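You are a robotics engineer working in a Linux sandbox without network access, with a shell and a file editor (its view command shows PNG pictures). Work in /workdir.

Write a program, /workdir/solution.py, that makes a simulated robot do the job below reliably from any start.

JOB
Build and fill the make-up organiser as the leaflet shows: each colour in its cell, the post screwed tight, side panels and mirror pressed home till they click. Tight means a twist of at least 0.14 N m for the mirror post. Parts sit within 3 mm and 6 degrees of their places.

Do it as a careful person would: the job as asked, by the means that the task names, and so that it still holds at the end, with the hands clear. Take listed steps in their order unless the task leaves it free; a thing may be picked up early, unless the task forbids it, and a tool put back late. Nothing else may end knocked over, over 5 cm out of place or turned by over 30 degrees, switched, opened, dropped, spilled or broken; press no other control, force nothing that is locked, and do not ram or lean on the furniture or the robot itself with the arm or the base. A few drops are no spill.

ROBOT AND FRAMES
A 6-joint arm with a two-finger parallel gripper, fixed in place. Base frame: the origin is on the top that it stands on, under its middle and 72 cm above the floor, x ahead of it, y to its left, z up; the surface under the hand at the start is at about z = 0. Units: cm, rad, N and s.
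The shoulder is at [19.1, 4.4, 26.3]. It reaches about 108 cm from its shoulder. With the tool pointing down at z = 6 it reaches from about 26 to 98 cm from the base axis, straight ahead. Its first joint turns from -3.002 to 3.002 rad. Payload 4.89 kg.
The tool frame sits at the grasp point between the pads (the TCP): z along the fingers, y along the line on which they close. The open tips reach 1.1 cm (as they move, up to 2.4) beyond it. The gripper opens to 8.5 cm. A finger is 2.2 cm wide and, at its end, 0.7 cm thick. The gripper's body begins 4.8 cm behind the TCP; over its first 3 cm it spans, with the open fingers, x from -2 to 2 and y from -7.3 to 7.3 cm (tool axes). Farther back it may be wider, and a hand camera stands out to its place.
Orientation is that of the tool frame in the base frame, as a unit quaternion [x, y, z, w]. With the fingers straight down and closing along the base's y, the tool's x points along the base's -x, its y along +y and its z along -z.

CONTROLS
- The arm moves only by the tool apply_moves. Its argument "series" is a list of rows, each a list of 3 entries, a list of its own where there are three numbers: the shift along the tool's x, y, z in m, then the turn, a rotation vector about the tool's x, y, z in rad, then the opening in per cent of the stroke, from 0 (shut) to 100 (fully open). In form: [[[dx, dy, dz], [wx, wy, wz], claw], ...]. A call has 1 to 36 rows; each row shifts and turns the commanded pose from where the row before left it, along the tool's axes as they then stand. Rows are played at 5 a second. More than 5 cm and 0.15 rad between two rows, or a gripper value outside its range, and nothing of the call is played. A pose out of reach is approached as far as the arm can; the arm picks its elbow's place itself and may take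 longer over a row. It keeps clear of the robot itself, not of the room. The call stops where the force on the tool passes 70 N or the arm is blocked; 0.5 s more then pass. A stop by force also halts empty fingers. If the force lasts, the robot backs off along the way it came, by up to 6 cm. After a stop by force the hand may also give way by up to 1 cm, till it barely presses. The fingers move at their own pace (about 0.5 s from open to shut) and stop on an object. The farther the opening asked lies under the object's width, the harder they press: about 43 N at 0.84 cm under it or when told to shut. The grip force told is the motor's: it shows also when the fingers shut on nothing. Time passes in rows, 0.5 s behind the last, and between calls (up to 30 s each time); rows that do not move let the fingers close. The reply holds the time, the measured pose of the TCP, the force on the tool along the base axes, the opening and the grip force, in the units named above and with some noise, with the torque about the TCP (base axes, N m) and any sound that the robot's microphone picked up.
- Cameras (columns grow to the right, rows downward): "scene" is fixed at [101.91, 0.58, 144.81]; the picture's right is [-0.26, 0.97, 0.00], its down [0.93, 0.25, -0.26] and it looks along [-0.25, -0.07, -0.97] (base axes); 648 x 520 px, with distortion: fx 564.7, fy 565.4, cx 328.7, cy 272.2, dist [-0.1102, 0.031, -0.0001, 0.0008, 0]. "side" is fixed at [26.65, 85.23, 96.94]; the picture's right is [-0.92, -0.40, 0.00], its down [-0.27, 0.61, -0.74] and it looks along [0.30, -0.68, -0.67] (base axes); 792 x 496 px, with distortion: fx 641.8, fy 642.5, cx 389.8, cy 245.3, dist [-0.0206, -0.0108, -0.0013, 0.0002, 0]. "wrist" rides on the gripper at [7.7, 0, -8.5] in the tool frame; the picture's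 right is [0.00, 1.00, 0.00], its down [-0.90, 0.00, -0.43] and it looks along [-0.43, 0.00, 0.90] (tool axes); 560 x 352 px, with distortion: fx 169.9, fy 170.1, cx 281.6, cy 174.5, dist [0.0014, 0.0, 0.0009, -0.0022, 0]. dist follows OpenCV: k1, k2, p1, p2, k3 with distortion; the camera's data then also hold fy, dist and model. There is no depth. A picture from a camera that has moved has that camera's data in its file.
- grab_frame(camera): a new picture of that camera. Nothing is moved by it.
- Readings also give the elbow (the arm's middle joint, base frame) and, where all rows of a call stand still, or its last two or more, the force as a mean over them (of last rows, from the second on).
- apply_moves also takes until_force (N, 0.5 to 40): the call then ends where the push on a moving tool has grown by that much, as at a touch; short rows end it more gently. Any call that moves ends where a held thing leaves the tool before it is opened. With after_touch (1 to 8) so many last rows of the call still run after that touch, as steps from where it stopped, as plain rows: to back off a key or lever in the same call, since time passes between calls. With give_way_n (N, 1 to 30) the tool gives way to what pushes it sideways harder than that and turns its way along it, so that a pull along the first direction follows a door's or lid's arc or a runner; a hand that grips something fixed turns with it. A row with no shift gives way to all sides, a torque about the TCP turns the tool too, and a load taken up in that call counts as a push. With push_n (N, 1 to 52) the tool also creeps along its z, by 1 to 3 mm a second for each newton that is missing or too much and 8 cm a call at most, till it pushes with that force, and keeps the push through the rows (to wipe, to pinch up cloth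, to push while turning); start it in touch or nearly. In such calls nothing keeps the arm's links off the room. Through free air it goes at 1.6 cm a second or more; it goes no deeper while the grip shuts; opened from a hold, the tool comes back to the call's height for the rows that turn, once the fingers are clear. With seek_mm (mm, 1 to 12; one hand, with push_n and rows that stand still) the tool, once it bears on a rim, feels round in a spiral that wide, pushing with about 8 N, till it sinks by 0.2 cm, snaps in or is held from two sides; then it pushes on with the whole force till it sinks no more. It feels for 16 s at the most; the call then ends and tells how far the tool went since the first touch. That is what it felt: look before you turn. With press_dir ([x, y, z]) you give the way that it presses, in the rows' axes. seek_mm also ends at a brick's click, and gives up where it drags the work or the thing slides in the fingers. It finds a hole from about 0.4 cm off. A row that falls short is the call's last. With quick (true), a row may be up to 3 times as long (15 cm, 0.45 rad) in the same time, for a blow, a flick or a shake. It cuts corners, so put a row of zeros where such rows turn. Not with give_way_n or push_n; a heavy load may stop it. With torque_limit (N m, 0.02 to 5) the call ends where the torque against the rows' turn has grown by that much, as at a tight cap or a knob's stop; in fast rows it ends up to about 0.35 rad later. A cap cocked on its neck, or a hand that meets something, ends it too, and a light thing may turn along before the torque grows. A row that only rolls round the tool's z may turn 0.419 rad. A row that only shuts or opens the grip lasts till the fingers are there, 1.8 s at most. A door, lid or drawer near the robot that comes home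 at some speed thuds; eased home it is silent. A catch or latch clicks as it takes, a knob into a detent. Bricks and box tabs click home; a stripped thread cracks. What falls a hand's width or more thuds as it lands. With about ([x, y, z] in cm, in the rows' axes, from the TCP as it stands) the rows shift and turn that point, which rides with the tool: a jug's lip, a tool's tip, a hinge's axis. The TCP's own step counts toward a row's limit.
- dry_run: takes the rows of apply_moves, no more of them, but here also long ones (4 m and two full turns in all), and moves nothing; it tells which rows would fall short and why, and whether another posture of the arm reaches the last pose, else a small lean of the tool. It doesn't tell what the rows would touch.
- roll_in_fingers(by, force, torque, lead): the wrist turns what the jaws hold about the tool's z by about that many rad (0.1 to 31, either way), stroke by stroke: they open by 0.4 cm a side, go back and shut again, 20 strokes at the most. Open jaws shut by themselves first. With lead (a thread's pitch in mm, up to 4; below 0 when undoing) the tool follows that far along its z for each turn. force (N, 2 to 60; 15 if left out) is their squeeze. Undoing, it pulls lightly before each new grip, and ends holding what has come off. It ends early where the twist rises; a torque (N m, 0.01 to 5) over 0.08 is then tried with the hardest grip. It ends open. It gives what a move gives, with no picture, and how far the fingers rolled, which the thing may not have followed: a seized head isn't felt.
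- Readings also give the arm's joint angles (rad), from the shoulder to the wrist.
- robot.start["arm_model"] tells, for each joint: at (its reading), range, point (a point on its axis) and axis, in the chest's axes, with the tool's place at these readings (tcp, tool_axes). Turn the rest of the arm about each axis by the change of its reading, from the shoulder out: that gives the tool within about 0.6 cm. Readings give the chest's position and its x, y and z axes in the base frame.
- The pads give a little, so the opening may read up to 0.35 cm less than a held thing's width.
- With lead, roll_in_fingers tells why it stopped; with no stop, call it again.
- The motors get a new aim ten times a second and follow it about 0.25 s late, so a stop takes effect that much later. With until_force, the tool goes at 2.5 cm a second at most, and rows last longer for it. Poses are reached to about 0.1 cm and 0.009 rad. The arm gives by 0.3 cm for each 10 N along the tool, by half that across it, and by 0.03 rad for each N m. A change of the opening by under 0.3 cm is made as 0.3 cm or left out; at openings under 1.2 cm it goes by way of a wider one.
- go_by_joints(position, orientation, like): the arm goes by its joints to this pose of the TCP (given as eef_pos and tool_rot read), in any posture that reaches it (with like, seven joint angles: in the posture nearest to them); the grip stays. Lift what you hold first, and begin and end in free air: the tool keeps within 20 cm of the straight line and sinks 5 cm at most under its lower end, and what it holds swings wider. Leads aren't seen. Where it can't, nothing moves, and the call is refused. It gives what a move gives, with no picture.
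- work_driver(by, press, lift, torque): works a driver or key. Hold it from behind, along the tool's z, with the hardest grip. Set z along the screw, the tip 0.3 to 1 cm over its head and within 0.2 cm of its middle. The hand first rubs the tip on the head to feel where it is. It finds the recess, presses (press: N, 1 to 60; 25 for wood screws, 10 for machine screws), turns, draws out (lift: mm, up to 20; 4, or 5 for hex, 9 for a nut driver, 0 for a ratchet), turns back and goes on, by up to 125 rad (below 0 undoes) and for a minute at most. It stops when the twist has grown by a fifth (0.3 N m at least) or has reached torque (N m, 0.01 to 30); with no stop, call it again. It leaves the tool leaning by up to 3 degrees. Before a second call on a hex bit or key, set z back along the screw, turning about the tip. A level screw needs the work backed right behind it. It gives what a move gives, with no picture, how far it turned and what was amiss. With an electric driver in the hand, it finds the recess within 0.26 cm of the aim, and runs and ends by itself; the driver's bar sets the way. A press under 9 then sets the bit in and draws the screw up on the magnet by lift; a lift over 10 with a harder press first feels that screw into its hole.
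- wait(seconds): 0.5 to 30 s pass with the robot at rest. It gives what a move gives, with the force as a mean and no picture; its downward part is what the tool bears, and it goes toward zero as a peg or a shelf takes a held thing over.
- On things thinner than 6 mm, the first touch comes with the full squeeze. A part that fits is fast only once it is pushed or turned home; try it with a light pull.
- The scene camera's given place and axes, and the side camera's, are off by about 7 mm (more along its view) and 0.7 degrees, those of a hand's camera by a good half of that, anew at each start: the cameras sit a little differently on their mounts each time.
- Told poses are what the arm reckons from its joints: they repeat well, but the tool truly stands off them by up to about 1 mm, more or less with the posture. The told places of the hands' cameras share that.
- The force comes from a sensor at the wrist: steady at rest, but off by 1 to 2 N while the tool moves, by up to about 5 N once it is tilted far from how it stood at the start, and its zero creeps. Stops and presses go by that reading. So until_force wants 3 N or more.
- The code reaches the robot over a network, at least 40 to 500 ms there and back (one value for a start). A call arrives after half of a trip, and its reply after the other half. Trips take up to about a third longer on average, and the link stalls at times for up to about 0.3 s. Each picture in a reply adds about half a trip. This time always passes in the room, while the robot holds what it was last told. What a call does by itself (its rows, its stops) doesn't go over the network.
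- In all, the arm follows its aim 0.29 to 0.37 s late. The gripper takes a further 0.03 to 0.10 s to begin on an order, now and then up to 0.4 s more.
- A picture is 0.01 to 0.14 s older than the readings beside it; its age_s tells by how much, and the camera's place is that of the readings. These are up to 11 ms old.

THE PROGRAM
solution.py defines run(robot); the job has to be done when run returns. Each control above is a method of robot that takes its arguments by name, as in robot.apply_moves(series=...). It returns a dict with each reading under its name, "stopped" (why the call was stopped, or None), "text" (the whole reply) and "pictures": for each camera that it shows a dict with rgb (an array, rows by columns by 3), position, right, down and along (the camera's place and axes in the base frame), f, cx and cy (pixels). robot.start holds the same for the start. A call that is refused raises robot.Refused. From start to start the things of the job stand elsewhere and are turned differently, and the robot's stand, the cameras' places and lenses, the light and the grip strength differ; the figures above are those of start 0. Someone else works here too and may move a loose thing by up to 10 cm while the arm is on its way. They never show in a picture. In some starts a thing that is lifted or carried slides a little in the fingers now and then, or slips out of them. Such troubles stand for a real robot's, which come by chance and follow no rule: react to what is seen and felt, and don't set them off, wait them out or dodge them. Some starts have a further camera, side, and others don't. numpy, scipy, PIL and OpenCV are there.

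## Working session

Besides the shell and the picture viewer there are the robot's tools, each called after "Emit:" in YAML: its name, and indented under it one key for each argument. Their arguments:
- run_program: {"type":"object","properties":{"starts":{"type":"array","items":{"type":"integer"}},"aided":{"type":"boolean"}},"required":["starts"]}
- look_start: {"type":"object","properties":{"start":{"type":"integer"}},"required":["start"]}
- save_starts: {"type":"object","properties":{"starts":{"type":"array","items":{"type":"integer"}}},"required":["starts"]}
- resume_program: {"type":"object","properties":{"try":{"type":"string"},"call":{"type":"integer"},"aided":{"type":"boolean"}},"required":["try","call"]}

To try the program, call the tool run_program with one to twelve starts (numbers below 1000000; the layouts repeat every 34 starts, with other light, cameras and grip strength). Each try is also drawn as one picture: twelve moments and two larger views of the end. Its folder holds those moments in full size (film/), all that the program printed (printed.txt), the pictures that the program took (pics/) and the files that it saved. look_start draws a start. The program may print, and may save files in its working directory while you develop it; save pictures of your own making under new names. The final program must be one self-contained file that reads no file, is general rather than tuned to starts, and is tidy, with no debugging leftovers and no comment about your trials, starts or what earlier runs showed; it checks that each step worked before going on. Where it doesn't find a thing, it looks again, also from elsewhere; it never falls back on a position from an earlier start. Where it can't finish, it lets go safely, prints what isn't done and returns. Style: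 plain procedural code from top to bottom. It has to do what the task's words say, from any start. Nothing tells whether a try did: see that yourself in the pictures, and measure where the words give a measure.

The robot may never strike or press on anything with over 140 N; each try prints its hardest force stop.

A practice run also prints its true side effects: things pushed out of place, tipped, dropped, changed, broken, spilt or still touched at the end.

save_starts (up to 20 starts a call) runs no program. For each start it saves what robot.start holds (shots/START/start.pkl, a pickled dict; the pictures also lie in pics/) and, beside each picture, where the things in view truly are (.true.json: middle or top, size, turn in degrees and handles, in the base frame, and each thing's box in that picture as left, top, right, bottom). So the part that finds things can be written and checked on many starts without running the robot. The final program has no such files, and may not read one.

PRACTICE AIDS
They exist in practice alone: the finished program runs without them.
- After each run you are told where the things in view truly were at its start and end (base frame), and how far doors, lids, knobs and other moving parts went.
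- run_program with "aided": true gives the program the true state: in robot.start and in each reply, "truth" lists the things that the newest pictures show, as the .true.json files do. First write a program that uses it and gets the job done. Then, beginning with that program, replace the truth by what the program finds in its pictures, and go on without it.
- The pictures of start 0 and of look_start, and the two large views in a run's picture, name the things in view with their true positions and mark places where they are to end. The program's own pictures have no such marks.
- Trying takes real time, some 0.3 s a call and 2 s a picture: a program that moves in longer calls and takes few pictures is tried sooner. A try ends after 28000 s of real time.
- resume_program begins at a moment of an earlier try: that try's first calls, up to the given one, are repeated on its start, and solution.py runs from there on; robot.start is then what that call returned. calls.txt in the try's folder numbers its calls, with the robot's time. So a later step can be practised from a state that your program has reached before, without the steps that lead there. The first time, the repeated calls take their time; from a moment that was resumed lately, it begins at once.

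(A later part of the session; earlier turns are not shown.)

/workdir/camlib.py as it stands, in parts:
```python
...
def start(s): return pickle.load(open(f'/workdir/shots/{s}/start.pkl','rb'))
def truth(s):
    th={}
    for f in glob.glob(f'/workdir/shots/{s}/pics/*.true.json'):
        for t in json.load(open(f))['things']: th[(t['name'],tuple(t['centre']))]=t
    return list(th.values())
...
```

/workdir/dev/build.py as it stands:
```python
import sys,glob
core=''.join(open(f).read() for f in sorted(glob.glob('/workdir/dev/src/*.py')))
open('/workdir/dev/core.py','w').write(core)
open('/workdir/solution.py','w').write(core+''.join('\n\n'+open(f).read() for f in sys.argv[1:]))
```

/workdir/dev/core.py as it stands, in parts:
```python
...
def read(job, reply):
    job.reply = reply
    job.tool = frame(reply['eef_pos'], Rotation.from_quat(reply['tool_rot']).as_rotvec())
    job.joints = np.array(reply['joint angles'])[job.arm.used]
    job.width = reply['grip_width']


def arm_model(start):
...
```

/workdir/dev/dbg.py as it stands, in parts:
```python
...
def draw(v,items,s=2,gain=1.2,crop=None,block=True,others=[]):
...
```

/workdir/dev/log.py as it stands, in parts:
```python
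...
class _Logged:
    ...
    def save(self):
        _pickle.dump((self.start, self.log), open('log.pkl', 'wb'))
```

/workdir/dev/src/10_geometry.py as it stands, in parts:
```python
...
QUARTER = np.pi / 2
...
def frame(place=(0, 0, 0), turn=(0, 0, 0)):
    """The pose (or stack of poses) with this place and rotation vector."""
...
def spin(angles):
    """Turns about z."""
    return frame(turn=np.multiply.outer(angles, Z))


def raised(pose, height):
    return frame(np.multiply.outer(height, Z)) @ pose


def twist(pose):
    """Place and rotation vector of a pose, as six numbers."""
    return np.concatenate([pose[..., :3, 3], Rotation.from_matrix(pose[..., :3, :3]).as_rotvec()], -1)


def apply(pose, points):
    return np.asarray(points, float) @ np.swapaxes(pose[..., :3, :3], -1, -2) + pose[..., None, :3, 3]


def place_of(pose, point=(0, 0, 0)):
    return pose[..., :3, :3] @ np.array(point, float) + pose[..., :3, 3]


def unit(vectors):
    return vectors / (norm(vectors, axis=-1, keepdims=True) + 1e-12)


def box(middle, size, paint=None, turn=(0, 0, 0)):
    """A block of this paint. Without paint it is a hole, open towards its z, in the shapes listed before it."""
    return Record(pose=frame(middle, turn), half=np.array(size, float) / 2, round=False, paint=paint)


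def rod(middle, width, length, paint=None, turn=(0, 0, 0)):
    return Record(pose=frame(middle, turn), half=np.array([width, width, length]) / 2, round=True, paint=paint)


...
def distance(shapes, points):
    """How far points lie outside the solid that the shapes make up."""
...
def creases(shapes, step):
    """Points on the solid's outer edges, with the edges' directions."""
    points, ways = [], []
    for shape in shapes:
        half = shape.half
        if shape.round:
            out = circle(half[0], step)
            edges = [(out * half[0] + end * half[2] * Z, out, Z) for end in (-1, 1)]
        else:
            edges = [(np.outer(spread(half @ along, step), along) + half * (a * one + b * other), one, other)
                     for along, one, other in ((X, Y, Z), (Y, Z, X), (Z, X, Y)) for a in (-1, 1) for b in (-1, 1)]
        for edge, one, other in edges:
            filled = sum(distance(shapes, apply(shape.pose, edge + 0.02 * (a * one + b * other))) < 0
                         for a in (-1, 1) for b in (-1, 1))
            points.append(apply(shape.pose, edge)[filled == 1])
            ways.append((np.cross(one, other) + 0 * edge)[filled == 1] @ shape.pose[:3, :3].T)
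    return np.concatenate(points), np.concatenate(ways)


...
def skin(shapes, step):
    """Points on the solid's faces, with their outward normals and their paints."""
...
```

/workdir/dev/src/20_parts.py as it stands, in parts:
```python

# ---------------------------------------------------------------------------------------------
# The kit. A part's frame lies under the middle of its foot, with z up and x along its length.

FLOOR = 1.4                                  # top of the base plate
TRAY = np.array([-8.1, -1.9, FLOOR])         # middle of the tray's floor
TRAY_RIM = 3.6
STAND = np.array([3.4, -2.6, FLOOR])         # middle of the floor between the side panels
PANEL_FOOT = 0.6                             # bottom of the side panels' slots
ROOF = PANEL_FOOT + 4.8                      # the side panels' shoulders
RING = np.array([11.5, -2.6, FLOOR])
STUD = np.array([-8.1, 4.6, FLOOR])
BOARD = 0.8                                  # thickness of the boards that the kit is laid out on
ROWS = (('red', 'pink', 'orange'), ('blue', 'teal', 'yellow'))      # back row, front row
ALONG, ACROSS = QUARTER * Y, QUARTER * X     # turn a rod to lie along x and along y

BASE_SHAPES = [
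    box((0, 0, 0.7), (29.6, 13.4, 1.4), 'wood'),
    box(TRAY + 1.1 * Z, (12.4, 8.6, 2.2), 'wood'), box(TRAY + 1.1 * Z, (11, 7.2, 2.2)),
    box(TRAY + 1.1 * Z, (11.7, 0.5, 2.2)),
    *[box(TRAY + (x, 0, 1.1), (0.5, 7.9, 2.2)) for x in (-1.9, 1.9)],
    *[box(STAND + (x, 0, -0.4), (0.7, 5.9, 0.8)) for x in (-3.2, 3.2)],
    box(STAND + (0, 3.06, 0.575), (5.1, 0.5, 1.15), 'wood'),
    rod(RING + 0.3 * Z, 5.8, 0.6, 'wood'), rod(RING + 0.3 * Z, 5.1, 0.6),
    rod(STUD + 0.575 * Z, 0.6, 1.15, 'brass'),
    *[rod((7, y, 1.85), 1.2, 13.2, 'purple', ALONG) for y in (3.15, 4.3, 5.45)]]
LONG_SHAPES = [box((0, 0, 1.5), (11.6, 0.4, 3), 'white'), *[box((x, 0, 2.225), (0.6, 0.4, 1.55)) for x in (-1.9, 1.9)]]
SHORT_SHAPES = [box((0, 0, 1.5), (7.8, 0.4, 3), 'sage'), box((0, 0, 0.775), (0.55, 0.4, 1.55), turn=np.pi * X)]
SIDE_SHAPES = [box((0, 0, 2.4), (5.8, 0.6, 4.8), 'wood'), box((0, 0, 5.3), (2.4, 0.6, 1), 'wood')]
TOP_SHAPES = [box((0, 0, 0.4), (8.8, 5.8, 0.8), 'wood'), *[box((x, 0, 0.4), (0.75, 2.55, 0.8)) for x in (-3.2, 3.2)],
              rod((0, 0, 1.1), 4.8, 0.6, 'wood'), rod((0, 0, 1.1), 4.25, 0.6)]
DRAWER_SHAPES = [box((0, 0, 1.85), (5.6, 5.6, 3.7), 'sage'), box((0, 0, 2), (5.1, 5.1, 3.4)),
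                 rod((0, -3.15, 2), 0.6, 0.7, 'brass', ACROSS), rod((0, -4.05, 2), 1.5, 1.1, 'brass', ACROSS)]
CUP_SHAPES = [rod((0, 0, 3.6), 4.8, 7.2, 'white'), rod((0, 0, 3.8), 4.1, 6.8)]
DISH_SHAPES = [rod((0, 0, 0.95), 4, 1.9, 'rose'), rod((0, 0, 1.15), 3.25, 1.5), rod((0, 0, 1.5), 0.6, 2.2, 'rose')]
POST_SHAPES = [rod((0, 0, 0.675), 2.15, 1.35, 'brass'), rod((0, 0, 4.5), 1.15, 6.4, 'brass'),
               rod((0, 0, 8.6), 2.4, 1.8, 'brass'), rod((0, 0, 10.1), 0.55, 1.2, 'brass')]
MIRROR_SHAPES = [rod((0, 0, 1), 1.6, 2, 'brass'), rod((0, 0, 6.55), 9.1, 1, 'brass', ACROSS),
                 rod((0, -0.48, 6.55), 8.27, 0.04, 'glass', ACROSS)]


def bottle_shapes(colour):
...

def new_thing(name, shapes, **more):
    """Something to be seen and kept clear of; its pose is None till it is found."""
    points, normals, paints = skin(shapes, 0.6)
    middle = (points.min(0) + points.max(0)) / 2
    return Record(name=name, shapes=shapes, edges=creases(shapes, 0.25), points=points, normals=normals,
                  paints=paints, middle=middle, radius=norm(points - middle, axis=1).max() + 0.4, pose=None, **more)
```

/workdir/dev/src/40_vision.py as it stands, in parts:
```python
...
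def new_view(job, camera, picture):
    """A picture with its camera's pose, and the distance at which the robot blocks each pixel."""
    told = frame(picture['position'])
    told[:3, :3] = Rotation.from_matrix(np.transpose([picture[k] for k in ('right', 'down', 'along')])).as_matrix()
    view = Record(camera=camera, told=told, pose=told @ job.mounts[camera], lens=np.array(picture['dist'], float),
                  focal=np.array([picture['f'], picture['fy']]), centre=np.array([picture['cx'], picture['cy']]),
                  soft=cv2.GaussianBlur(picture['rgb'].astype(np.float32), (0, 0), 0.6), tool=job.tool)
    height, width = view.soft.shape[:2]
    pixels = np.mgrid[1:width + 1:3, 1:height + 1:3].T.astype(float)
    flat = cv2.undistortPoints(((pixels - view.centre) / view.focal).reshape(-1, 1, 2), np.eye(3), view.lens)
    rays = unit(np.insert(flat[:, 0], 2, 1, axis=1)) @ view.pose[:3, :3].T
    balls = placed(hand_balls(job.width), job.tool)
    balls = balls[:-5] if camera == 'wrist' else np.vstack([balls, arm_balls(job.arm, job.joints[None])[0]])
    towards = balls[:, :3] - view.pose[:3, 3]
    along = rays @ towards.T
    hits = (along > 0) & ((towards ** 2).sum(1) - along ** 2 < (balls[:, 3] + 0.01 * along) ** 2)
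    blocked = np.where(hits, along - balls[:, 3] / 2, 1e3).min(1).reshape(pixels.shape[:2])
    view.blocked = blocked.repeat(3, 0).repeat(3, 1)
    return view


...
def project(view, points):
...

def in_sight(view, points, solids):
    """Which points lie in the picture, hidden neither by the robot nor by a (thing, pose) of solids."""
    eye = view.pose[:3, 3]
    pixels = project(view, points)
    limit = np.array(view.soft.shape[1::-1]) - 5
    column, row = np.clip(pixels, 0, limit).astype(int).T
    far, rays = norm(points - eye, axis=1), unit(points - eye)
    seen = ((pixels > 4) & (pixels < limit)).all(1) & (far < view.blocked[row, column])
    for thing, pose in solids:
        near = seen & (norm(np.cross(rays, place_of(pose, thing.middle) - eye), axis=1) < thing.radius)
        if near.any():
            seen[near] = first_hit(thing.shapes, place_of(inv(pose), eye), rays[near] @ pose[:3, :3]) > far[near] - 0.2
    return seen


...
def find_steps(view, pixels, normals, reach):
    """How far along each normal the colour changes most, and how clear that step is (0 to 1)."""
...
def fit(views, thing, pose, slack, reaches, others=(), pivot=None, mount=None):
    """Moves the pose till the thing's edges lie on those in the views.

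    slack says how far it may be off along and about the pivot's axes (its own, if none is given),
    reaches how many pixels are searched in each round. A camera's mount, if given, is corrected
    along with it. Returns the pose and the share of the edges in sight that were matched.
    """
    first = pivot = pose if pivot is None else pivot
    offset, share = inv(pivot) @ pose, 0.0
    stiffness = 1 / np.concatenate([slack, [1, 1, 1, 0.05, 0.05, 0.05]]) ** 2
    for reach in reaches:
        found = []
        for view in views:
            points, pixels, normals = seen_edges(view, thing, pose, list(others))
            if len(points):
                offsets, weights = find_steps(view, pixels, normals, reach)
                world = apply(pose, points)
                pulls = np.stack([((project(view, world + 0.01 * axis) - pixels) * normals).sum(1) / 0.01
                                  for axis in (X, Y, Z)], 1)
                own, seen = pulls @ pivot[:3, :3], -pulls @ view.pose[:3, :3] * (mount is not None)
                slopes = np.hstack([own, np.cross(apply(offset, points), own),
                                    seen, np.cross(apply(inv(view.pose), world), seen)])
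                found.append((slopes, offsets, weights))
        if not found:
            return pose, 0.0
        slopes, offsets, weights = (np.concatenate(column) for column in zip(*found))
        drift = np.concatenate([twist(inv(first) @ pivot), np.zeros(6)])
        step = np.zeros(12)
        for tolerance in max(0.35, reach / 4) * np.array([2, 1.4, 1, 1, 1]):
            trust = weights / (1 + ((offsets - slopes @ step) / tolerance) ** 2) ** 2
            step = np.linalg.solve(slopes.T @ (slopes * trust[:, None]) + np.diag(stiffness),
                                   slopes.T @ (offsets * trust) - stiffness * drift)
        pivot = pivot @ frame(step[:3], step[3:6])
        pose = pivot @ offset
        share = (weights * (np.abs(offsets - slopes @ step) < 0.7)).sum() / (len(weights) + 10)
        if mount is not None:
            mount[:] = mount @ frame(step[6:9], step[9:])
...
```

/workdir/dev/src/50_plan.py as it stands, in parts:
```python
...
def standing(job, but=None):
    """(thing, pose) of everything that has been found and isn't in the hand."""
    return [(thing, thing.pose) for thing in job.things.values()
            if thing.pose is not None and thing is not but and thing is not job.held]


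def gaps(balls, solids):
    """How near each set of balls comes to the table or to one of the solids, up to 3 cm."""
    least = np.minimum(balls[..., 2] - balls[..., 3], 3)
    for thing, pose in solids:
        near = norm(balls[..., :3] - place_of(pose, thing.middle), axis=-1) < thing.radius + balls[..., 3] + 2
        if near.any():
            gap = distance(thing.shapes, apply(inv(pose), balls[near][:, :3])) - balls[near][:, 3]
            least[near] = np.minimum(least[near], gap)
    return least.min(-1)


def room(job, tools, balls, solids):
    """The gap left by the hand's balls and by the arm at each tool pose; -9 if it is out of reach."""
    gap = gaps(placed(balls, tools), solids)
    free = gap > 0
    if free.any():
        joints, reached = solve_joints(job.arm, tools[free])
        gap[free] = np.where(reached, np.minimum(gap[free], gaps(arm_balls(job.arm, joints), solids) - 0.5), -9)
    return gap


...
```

View /tmp/a.png

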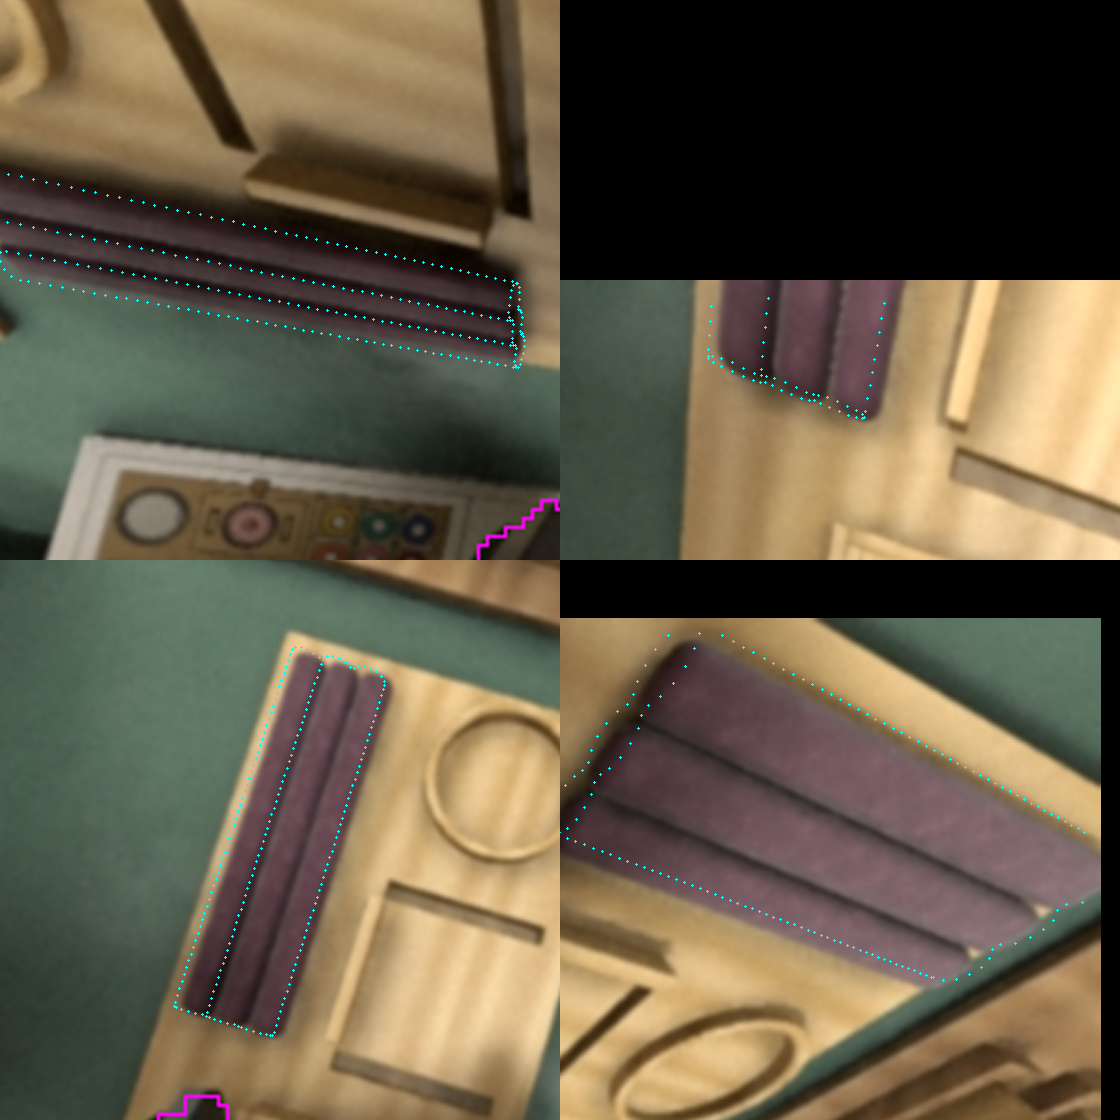

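```bash
cd /workdir/dev; python - <<'E'
s=open('src/20_parts.py').read()
s=s.replace("""    *[rod((7, y, 1.85), 1.2, 13.2, 'purple', ALONG) for y in (3.15, 4.3, 5.45)]]
""","""    box((7, 4.15, 1.85), (13.2, 3.5, 0.9), 'purple', sharp=False)]
LONG_SEAT, SHORT_SEATS = frame((0, 12.15, BOARD)), frame([(8.5, 4.65, BOARD), (-8.5, 4.65, BOARD)], QUARTER * Z)
SIDE_SEATS = frame([(-9.04, 0, BOARD), (-4.03, 0, BOARD)], QUARTER * Z)
LEFT_BOARD_SHAPES = [
    box((0, 0, BOARD / 2), (23.9, 26.1, BOARD), 'board'),
    *holder(LONG_SEAT, (13.1, 1.83), (11.7, 0.5)),
    *holder(SHORT_SEATS[0], (9.27, 1.83), (7.9, 0.5)), *holder(SHORT_SEATS[1], (9.27, 1.83), (7.9, 0.5))]
RIGHT_BOARD_SHAPES = [
    box((0, 0, BOARD / 2), (23.9, 27.9, BOARD), 'board'),
    *holder(SIDE_SEATS[0], (7.25, 2.05), (5.9, 0.7)), *holder(SIDE_SEATS[1], (7.25, 2.05), (5.9, 0.7)),
    *[box((x, -9.6, BOARD + 0.38), (0.75, 3.6, 0.76), 'board') for x in (-8.36, -3.75)]]
LEAFLET_SHAPES = [box((0, 0, 10.5), (42, 0.4, 29.7), 'white', -0.75 * X)]
""").replace("""ALONG, ACROSS = QUARTER * Y, QUARTER * X     # turn a rod to lie along x and along y
""","""ACROSS = QUARTER * X                         # turns a rod to lie along y


def holder(seat, size, slot):
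    \"\"\"A slotted block on a board, in which a flat part stands ready.\"\"\"
    middle, turn = np.split(twist(raised(seat, 0.55)), 2)
    return [box(middle, (*size, 1.1), 'board', turn), box(middle, (*slot, 1.1), None, turn)]

""").replace("BOARD = 0.8 ","BOARD = 0.86")
open('src/20_parts.py','w').write(s)
s=open('src/10_geometry.py').read()
s=s.replace("def box(middle, size, paint=None, turn=(0, 0, 0)):","def box(middle, size, paint=None, turn=(0, 0, 0), sharp=True):")
s=s.replace("round=False, paint=paint)","round=False, paint=paint, sharp=sharp)")
s=s.replace("""    return Record(pose=frame(middle, turn), half=np.array([width, width, length]) / 2, round=True, paint=paint)""","""    shape = box(middle, (width, width, length), paint, turn)
    shape.round = True
    return shape""")
s=s.replace("""            points.append(apply(shape.pose, edge)[filled == 1])
            ways.append((np.cross(one, other) + 0 * edge)[filled == 1] @ shape.pose[:3, :3].T)""","""            outer = (filled == 1) & shape.sharp
            points.append(apply(shape.pose, edge)[outer])
            ways.append((np.cross(one, other) + 0 * edge)[outer] @ shape.pose[:3, :3].T)""")
open('src/10_geometry.py','w').write(s)
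s=open('src/40_vision.py').read()
s=s.replace("""    height, width = view.soft.shape[:2]
""","""    view.tints = np.log(view.soft + 8) @ np.array([[1, 0, 1 / 3], [-1, -1, 1 / 3], [0, 1, 1 / 3]], np.float32)
    height, width = view.soft.shape[:2]
""")
s=s.replace("""def in_sight(view""","""def pixels_per_cm(view, point):
    return view.focal[0] / norm(point - view.pose[:3, 3])


def at_pixels(image, pixels):
    column, row = np.moveaxis(np.clip(pixels + 0.5, 0, np.array(image.shape[1::-1]) - 1).astype(int), -1, 0)
    return image[row, column]


def in_sight(view""")
s=s.replace("""    limit = np.array(view.soft.shape[1::-1]) - 5
    column, row = np.clip(pixels, 0, limit).astype(int).T
    far, rays = norm(points - eye, axis=1), unit(points - eye)
    seen = ((pixels > 4) & (pixels < limit)).all(1) & (far < view.blocked[row, column])
""","""    far, rays = norm(points - eye, axis=-1), unit(points - eye)
    seen = ((pixels > 4) & (pixels < np.array(view.soft.shape[1::-1]) - 5)).all(-1)
    seen &= far < at_pixels(view.blocked, pixels)
""")
s=s.replace("reaches how many pixels are searched in each round.","reaches how far edges are looked for in each round.")
s=s.replace("""                offsets, weights = find_steps(view, pixels, normals, reach)
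                world = apply(pose, points)
""","""                world = apply(pose, points)
                span = int(np.clip(reach * pixels_per_cm(view, world.mean(0)) + 0.5, 2, 12))
                offsets, weights = find_steps(view, pixels, normals, span)
""").replace("found.append((slopes, offsets, weights))","found.append((slopes, offsets, weights, 0 * weights + span / 4))")
s=s.replace("slopes, offsets, weights = (np.concatenate","slopes, offsets, weights, scatter = (np.concatenate")
s=s.replace("for tolerance in max(0.35, reach / 4) * np.array([2, 1.4, 1, 1, 1]):","for tolerance in np.outer([2, 1.4, 1, 1, 1], scatter):")
open('src/40_vision.py','w').write(s)
open('src/45_search.py','w').write('''

# ---------------------------------------------------------------------------------------------
# Searching for a thing by its colours and edges

# A tint is log(red / green), log(blue / green) and the mean log brightness, less those of the base's wood.
# Each paint has a tint in light and one in shade, a scatter about them, and a range of brightness.
PAINTS = dict(
    wood=((0, 0), (0.11, -0.2), 0.04, -1.1, 0.4), board=((0.055, 0.015), (0.13, -0.12), 0.045, -1.1, 0.2),
    white=((-0.14, 0.3), (-0.05, 0.18), 0.07, -0.6, 1), sage=((-0.34, 0.2), (-0.19, 0.11), 0.07, -1.1, 0.3),
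    purple=((0.08, 0.42), (0.13, 0.36), 0.09, -1.1, -0.2), rose=((0.06, 0.27), (0.18, 0.23), 0.055, -0.7, 0.4),
    brass=((0.07, -0.28), (0.28, -0.85), 0.1, -1.5, -0.3), red=((0.6, 0.15), (1.1, 0.2), 0.16, -1.6, -0.4),
    pink=((0.22, 0.42), (0.38, 0.36), 0.1, -0.7, 0.4), orange=((0.38, -0.25), (0.55, -0.55), 0.15, -1.2, 0),
    blue=((-0.2, 0.6), (-0.55, 1), 0.16, -1.3, 0), teal=((-0.55, 0.22), (-1.1, 0.3), 0.12, -1.3, 0),
    yellow=((0.02, -0.42), (0.06, -1.1), 0.13, -0.8, 0.3))
WAYS = unit(np.vstack([spin(np.arange(8) * np.pi / 8)[:, :3, 0], spin(np.arange(8) * np.pi / 4)[:, :3, 0] + Z, Z]))


def likeness(job, view, pixels, paint):
    """How much the pixels look like the paint (0 to 1)."""
    wood, doubt = job.balances[view.camera]
    light, shade, scatter, darkest, brightest = (np.array(value) for value in PAINTS[paint])
    tints = at_pixels(view.tints, pixels) - wood
    hue, way = tints[..., :2] - light, shade - light
    hue -= np.clip(hue @ way / (way @ way), 0, 1)[..., None] * way
    glare = tints[..., 2] - np.clip(tints[..., 2], darkest, brightest)
    return 1 / (1 + ((hue ** 2).sum(-1) / (scatter + doubt) ** 2 + (glare / 0.2) ** 2) ** 2)


def seen_skin(view, thing, pose, others):
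    """The pixels and paints of the thing's skin in the view."""
    points, normals = apply(pose, thing.points), thing.normals @ pose[:3, :3].T
    seen = (unit(view.pose[:3, 3] - points) * normals).sum(1) > 0.25
    seen[seen] = in_sight(view, points[seen], [(thing, pose)] + others)
    return project(view, points[seen]), thing.paints[seen]


def balance(job, views):
    """Takes the base's wood as the measure of a camera's colours."""
    base, tints = job.things['base'], []
    for view in views:
        pixels, paints = seen_skin(view, base, base.pose, standing(job, base))
        tints.append(at_pixels(view.tints, pixels[paints == 'wood']))
    tints = np.concatenate(tints)
    job.balances[views[0].camera] = np.median(tints[tints[:, 2] > np.quantile(tints[:, 2], 0.25)], axis=0), 0


def agreement(job, views, thing, pose, others):
    """The share of the thing's skin in sight that shows its paint, and how many points are in sight."""
    sums, counts = np.zeros((2, len(PAINTS)))
    for view in views:
        pixels, paints = seen_skin(view, thing, pose, others)
        for k, paint in enumerate(PAINTS):
            if paint in paints:
                sums[k] += likeness(job, view, pixels[paints == paint], paint).sum()
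                counts[k] += (paints == paint).sum()
    return (sums / np.sqrt(counts + 2)).sum() / (np.sqrt(counts).sum() + 0.5), counts.sum()


def edge_map(view, blur):
    """Each pixel's edge as a complex number: its strength, at twice its angle."""
    shades = view.soft / (cv2.blur(view.soft.mean(2), (3, 3))[..., None] + 30)
    down, right = np.gradient(shades, axis=(0, 1))
    edges = -((right + 1j * down) ** 2).sum(2)
    edges *= np.clip((np.sqrt(np.abs(edges)) - 0.04) / 0.12, 0, 1) / (np.abs(edges) + 1e-9)
    edges = cv2.GaussianBlur(np.dstack([edges.real, edges.imag]), (0, 0), blur) @ [1, 1j] * max(1, 0.8 * blur)
    return edges / np.maximum(np.abs(edges), 1)


def clues(job, views, grid, step, paints):
    """For each point of the grid: how much the views show an edge along each of WAYS, and each paint."""
    sums, weights = np.zeros((len(WAYS) + len(paints),) + grid.shape[:3], np.float32), 0.3
    for view in views:
        scale, pixels = step * pixels_per_cm(view, grid.mean((0, 1, 2))), project(view, grid)
        weight = in_sight(view, grid, []) * np.float32(min(1, scale / 2.5))
        edges = (at_pixels(edge_map(view, max(0.7, 0.5 * scale)), pixels).conj() * weight).astype(np.complex64)
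        slopes = np.array(np.gradient(pixels @ [1, 1j], axis=(2, 1, 0)), np.complex64)
        for k, way in enumerate(WAYS.astype(np.complex64)):
            along = np.tensordot(way, slopes, 1) + 1e-6
            sums[k] += (edges * along / along.conj()).real
        for k, paint in enumerate(paints):
            sums[len(WAYS) + k] += weight * likeness(job, view, pixels, paint)
        weights = weights + weight
    return np.maximum(sums / weights, 0)


def candidates(job, views, thing, centre, reach, count):
    """The likeliest poses in which the thing could rest within reach of the centre."""
    step = max(0.5, thing.radius / 14, reach / 50)
    rim, levels = int(thing.radius / step) + 1, int(thing.highest_rest / step) + 1
    tall = max(np.ptp(apply(rest, thing.points)[:, 2]) for rest in thing.rests) + 0.6
    side = np.arange(-int(reach / step) - rim, int(reach / step) + rim + 1)
    z, y, x = np.meshgrid(np.arange(levels + int(tall / step) + 2), side, side, indexing='ij')
    grid = np.stack([x, y, z], -1) * step + centre * (1, 1, 0)
    paints = [paint for paint in PAINTS if paint in thing.paints]
    filled = solid_gaps(grid, standing(job, thing)) < 0.1
    signs = (clues(job, views, grid, step, paints) * ~filled).ravel()
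    ground = cv2.dilate((grid[..., 2] * filled).max(0), np.ones((rim, rim)))
    allowed = ((grid[..., 2] < ground + 0.8) & (np.maximum(np.abs(x), np.abs(y)) * step < reach))[:levels].ravel()
    strides = np.array([1, len(side), len(side) ** 2, z.size])
    first = rim * (1 + len(side))

    def mean_sign(points, channels):
        cells = np.column_stack([np.round(points / step).astype(int), channels]) @ strides + first
        total = np.zeros(len(allowed) - 2 * first, np.float32)
        for cell in np.unique(cells):
            total += signs[cell:cell + len(total)]
        return total / len(np.unique(cells))

    found = []
    for rest in thing.rests:
        sweep = 2 * np.pi / (len(thing.turns) if abs(rest[2, 2]) > 0.99 else 1)
        for turned in spin(np.arange(0, sweep, 1.2 * step / thing.radius)) @ rest:
            pose = turned @ frame(-thing.middle)
            pose = raised(pose, -apply(pose, thing.edges[0])[:, 2].min())
            points, ways = (some[::len(some) // 70 + 1] for some in thing.edges)
            score = 0.15 + mean_sign(apply(pose, points), np.abs(ways @ pose[:3, :3].T @ WAYS.T).argmax(1))
            for k, paint in enumerate(paints):
                points = thing.points[(thing.paints == paint) & (thing.normals @ pose[2, :3] > -0.3)]
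                if len(points):
                    sample = apply(pose, points[np.linspace(0, len(points) - 1, 24).astype(int)])
                    score *= (0.1 + mean_sign(sample, [len(WAYS) + k] * 24)) ** (1 / len(paints))
            best = (score * allowed[first:-first]).argmax()
            found.append((score[best], frame(grid.reshape(-1, 3)[best + first]) @ pose))
    poses = []
    for _, pose in sorted(found, key=lambda pair: -pair[0]):
        if len(poses) < count and all(np.max(misplacement(thing, pose, other) / (3 * step, 0.4)) > 1 for other in poses):
            poses.append(pose)
    return poses


def misplacement(thing, pose, goal):
    """How far, and by what angle, a thing at this pose is from the goal, or from what looks the same."""
    angle = norm(twist(inv(goal @ thing.turns) @ pose)[:, 3:], axis=1).min()
    if len(thing.turns) > 2:
        angle = np.arccos(np.clip(pose[:3, 2] @ goal[:3, 2], -1, 1))
    return np.array([norm(place_of(pose, thing.middle) - place_of(goal, thing.middle)), angle])
''')
s=open('src/50_plan.py').read()
a=s.index('def gaps('); b=s.index('def room(')
s=s[:a]+'''def solid_gaps(points, solids, margin=1.0):
    """How far points lie from the nearest solid, as far as that is within the margin."""
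    least = np.full(points.shape[:-1], np.inf)
    for thing, pose in solids:
        local = apply(inv(pose), points)
        near = (np.abs(local - thing.middle).max(-1, initial=0) < thing.radius + margin)
        near &= (np.abs(local - thing.middle) - thing.half).max(-1) < margin
        least[near] = np.minimum(least[near], distance(thing.shapes, local[near]))
    return least


def gaps(balls, solids):
    """How near each set of balls comes to the table or to one of the solids, up to 2 cm."""
    centres, radii = balls[..., :3], balls[..., 3]
    return (np.minimum(solid_gaps(centres, solids, radii + 2), centres[..., 2]) - radii).min(-1, initial=2)


'''.replace("        near = (np.abs(local - thing.middle).max(-1, initial=0) < thing.radius + margin)\n        near &= ","        near = ")+s[b:]
open('src/50_plan.py','w').write(s)
s=open('src/20_parts.py').read()
a=s.index('def new_thing(')
s=s[:a]+'''def new_thing(name, shapes, turns=1, rests=(np.eye(4),), highest_rest=0.0, **more):
    """Something to be seen and kept clear of; its pose is None till it is found.

    It looks the same in so many turns about its z. rests are the tilts in which it may be found.
    """
    points, normals, paints = skin(shapes, 0.6)
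    edges = creases(shapes, 0.25)
    low, high = edges[0].min(0), edges[0].max(0)
    return Record(name=name, shapes=shapes, edges=edges, points=points, normals=normals, paints=paints,
                  middle=(low + high) / 2, half=(high - low) / 2, pose=None, rests=rests, highest_rest=highest_rest,
                  radius=norm(edges[0] - (low + high) / 2, axis=1).max() + 0.1,
                  turns=spin(np.arange(turns) * 2 * np.pi / turns), **more)
'''
open('src/20_parts.py','w').write(s)
E
python build.py; cat > t8.py <<'E'
from dbg import *
WOOD=np.array([.19,-.38,5.1])
def newjob(st):
    job=Record(arm=arm_model(st),mounts=dict(wrist=np.eye(4),scene=np.eye(4)),balances=dict(wrist=(WOOD,.1),scene=(WOOD,.1)),things={},held=None); read(job,st); return job
def yawp(x,y,z,a): return frame((x,y,z),np.radians(a)*Z)
if __name__=='__main__':
  base=new_thing('base',BASE_SHAPES); L=new_thing('L',LEFT_BOARD_SHAPES); R=new_thing('R',RIGHT_BOARD_SHAPES); F=new_thing('F',LEAFLET_SHAPES)
  ims=[]
  for s in range(34):
    if s==20: continue
    st=start(s); job=newjob(st); v=new_view(job,'scene',st['pictures']['scene']); job.things['base']=base; base.pose=None
    b=[t for t in truth(s) if t['name']=='organiser base'][0]; B=yawp(*b['centre'][:2],0,b['yaw'])
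    t=time.time(); C=candidates(job,[v],base,np.array([30,0,0.]),75,4); t=time.time()-t
    out=[]
    for p in C:
        p,sh=fit([v],base,p,[2,2,1,.01,.01,.1],[2,1.2,.7,.4]); out.append((sh*agreement(job,[v],base,p,[])[0],sh,p))
    k=int(np.argmax([o[0] for o in out])); base.pose=out[k][2]; balance(job,[v])
    print(s,round(t,1),k,np.array([o[0] for o in out]).round(2),round(out[k][1],2),misplacement(base,base.pose,B).round(2),job.balances['scene'][0],end=' ')
    for th,c in ((L,(-30,-3,0)),(R,(30,-3,0)),(F,(0,28,0))):
        t=time.time(); C=candidates(job,[v],th,place_of(base.pose,c),12,4); out=[]
        for p in C:
            p,sh=fit([v],th,p,[2,2,1,.01,.01,.1],[2,1.2,.7,.4]); out.append((sh*agreement(job,[v],th,p,[])[0],sh,p))
        k=int(np.argmax([o[0] for o in out])); th.pose=out[k][2]
        print(th.name,round(out[k][0],2),twist(inv(base.pose)@th.pose)[[0,1,5]].round(1),end='')
    print()
    if s in (0,9,12,21): ims.append(draw(v,[(t,t.pose) for t in (base,L,R,F)],1))
  save('/tmp/a.png',grid([i[:480,:620] for i in ims],2))
E
python t8.py
```

```text
0 0.1 0 [0.64 0.1  0.2  0.14] 0.7 [0.31 0.02] [ 0.202 -0.43   5.066] L 0.41 [-30.1  -4.7   0. ]R 0.44 [30.6 -0.6  0.1]F 0.64 [-0.3 27.4  0. ]
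1 0.1 0 [0.71 0.1  0.03 0.17] 0.77 [2.81 0.01] [ 0.232 -0.35   5.101] L 0.26 [-30.1  -3.8  -3.1]R 0.39 [30.4 -1.7  0. ]F 0.43 [-0.  29.3  0. ]
2 0.1 0 [0.65 0.08 0.03 0.06] 0.7 [1.88 0.01] [ 0.189 -0.349  5.149] L 0.47 [-30.5  -4.2  -0. ]R 0.47 [30.1 -1.6  0. ]F 0.59 [ 0.3 30.1  0. ]
3 0.1 0 [0.65 0.12 0.08 0.08] 0.71 [0.84 0.01] [ 0.212 -0.404  5.227] L 0.5 [-30.  -4.   0.]R 0.58 [30.3 -1.9  0. ]F 0.7 [-2.  31.9 -0. ]
4 0.1 0 [0.64 0.18 0.06 0.07] 0.68 [1.53 0.01] [ 0.186 -0.391  5.128] L 0.38 [-30.6  -4.2  -0.1]R 0.42 [30.8 -3.  -0. ]F 0.64 [-1.2 31.9 -0. ]
5 0.1 0 [0.64 0.08 0.04 0.12] 0.7 [1.38 0.02] [ 0.191 -0.379  5.211] L 0.45 [-30.7  -3.8  -0. ]R 0.34 [30.7 -2.3  3.1]F 0.64 [ 0.8 31.1  0. ]
6 0.1 0 [0.7  0.1  0.09 0.17] 0.76 [1.85 0.01] [ 0.18  -0.403  5.059] L 0.45 [-30.8  -3.8   0. ]R 0.35 [30.6 -2.5 -0. ]F 0.65 [-1.3 31.4  0. ]
7 0.1 0 [0.61 0.07 0.09 0.03] 0.7 [1.39 0.01] [ 0.161 -0.319  5.124] L 0.48 [-29.   -4.4   0. ]R 0.52 [31.9 -1.5  0. ]F 0.52 [ 1.3 28.6  0. ]
8 0.2 0 [0.67 0.08 0.12 0.04] 0.74 [1.81 0.01] [ 0.205 -0.423  5.141] L 0.42 [-30.7  -3.9   0. ]R 0.35 [30.6 -2.3  0. ]F 0.37 [ 0.3 30.8  0. ]
9 0.1 1 [0.09 0.68 0.08 0.12] 0.73 [1.42 0.  ] [ 0.183 -0.36   5.153] L 0.36 [-30.   -3.7  -0. ]R 0.18 [34.1 -2.9  0. ]F 0.73 [-1.6 31.9 -0. ]
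10 0.1 0 [0.62 0.08 0.06 0.06] 0.7 [1.29 0.01] [ 0.157 -0.318  5.139] L 0.49 [-30.7  -3.9  -0. ]R 0.49 [30.7 -2.4 -0. ]F 0.62 [-0.4 29.3 -0. ]
11 0.1 0 [0.67 0.08 0.14 0.19] 0.72 [0.82 0.01] [ 0.23  -0.392  5.016] L 0.41 [-31.2  -3.6  -0.1]R 0.41 [30.6 -2.3  0. ]F 0.48 [ 0.1 28.9  0. ]
12 0.2 0 [0.59 0.1  0.09 0.13] 0.73 [0.64 0.01] [ 0.133 -0.31   5.213] L 0.36 [-29.7  -4.7  -3.1]R 0.4 [30.5 -2.3  0. ]F 0.46 [ 0.  28.3  0. ]
13 0.2 0 [0.68 0.09 0.13 0.07] 0.73 [0.7  0.01] [ 0.203 -0.383  5.095] L 0.34 [-29.   -4.1   0. ]R 0.43 [30.  -1.4  0. ]F 0.2 [-13.1  30.6  -1.3]
14 0.1 0 [0.44 0.1  0.1  0.08] 0.83 [0.65 0.01] [ 0.097 -0.257  5.17 ] L 0.4 [-30.4  -2.6  -0.1]R 0.32 [30.2 -2.8 -0. ]F 0.46 [-1.6 38.1 -3.1]
15 0.1 0 [0.61 0.16 0.08 0.15] 0.67 [1.85 0.01] [ 0.183 -0.396  5.239] L 0.46 [-30.6  -3.9  -0. ]R 0.5 [30.6 -2.4 -0. ]F 0.63 [-0.6 31.8 -0. ]
16 0.1 0 [0.64 0.08 0.24 0.1 ] 0.7 [1.26 0.01] [ 0.153 -0.34   5.127] L 0.46 [-30.7  -1.9  -0. ]R 0.51 [30.6 -2.4 -0. ]F 0.54 [-0.1 29.5 -0. ]
17 0.2 0 [0.66 0.09 0.08 0.16] 0.73 [1.22 0.01] [ 0.151 -0.37   5.093] L 0.3 [-30.   -4.1   3.1]R 0.36 [30.6 -2.4  0. ]F 0.69 [-0.2 30.8 -0. ]
18 0.1 0 [0.65 0.19 0.13 0.1 ] 0.7 [0.72 0.  ] [ 0.181 -0.372  5.051] L 0.35 [-29.6  -4.    0. ]R 0.41 [30.7 -2.3  0. ]F 0.66 [-0.9 32.6  0.1]
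19 0.1 0 [0.69 0.23 0.11 0.07] 0.73 [1.63 0.01] [ 0.195 -0.371  5.146] L 0.42 [-30.1  -2.   -0.1]R 0.43 [30.6 -2.3  0. ]F 0.52 [-0. 30.  0.]
21 0.1 0 [0.68 0.1  0.08 0.19] 0.73 [2.07 0.01] [ 0.225 -0.379  5.115] L 0.35 [-30.5  -4.    3.1]R 0.24 [32.5 -0.2 -1.5]F 0.64 [-0.1 29.8 -0. ]
22 0.1 0 [0.66 0.09 0.13 0.03] 0.73 [1.37 0.01] [ 0.146 -0.378  5.169] L 0.48 [-30.4  -4.1   0. ]R 0.43 [30.6 -2.5  0. ]F 0.72 [-0.3 31.7 -0. ]
23 0.1 0 [0.63 0.08 0.07 0.08] 0.73 [1.44 0.01] [ 0.164 -0.32   5.3  ] L 0.52 [-31.2  -3.8   0. ]R 0.44 [30.4 -3.1 -0. ]F 0.57 [-1.4 31.4  0. ]
24 0.1 0 [0.62 0.07 0.13 0.09] 0.67 [0.55 0.01] [ 0.207 -0.42   5.059] L 0.43 [-30.6  -3.2   0.1]R 0.51 [30.7 -2.3  0. ]F 0.54 [ 1.2 31.6 -0. ]
25 0.1 0 [0.63 0.06 0.1  0.07] 0.71 [0.81 0.01] [ 0.146 -0.341  5.214] L 0.44 [-29.1  -4.1   0. ]R 0.51 [31.2 -2.6  0. ]F 0.49 [ 1.9 31.9  0. ]
26 0.1 0 [0.66 0.22 0.08 0.12] 0.71 [1.12 0.01] [ 0.179 -0.348  5.117] L 0.48 [-29.5  -3.9   0. ]R 0.52 [30.7 -2.4 -0. ]F 0.47 [ 1.8 31.9  0. ]
27 0.1 0 [0.43 0.14 0.2  0.11] 0.5 [1.67 0.03] [ 0.226 -0.42   5.149] L 0.33 [-28.5  -2.3  -0. ]R 0.36 [31.3 -3.3 -0. ]F 0.64 [ 2.2 31.8 -0. ]
28 0.2 0 [0.67 0.08 0.13 0.08] 0.72 [1.52 0.01] [ 0.185 -0.372  5.089] L 0.38 [-31.   -3.7  -0.1]R 0.29 [30.6 -2.5 -0. ]F 0.61 [ 2.2 31.7 -0. ]
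29 0.1 0 [0.65 0.18 0.21 0.05] 0.7 [0.86 0.02] [ 0.234 -0.372  5.097] L 0.37 [-30.5  -3.4  -3.1]R 0.44 [30.3 -3.2 -0. ]F 0.61 [ 1.2 32.2 -0. ]
30 0.1 0 [0.7  0.07 0.12 0.07] 0.75 [1.09 0.01] [ 0.176 -0.357  5.136] L 0.37 [-30.8  -4.1  -0. ]R 0.39 [30.1 -3.1  0. ]F 0.54 [-0.  28.4 -0. ]
31 0.1 0 [0.65 0.09 0.22 0.12] 0.71 [0.75 0.01] [ 0.176 -0.388  4.925] L 0.41 [-30.6  -4.3  -0.1]R 0.32 [29.9 -3.3  3.1]F 0.69 [-0.1 31.8 -0. ]
32 0.1 0 [0.61 0.09 0.07 0.03] 0.72 [1.59 0.02] [ 0.139 -0.325  5.214] L 0.38 [-30.1  -3.3  -0.1]R 0.46 [30.4 -4.1 -0. ]F 0.5 [ 1.  29.3 -0. ]
33 0.3 0 [0.65 0.09 0.09 0.1 ] 0.71 [2.09 0.01] [ 0.164 -0.341  5.128] L 0.5 [-30.6  -3.9  -0. ]R 0.45 [30.7 -2.4 -0. ]F 0.64 [-0.9 31.7 -0. ]
```

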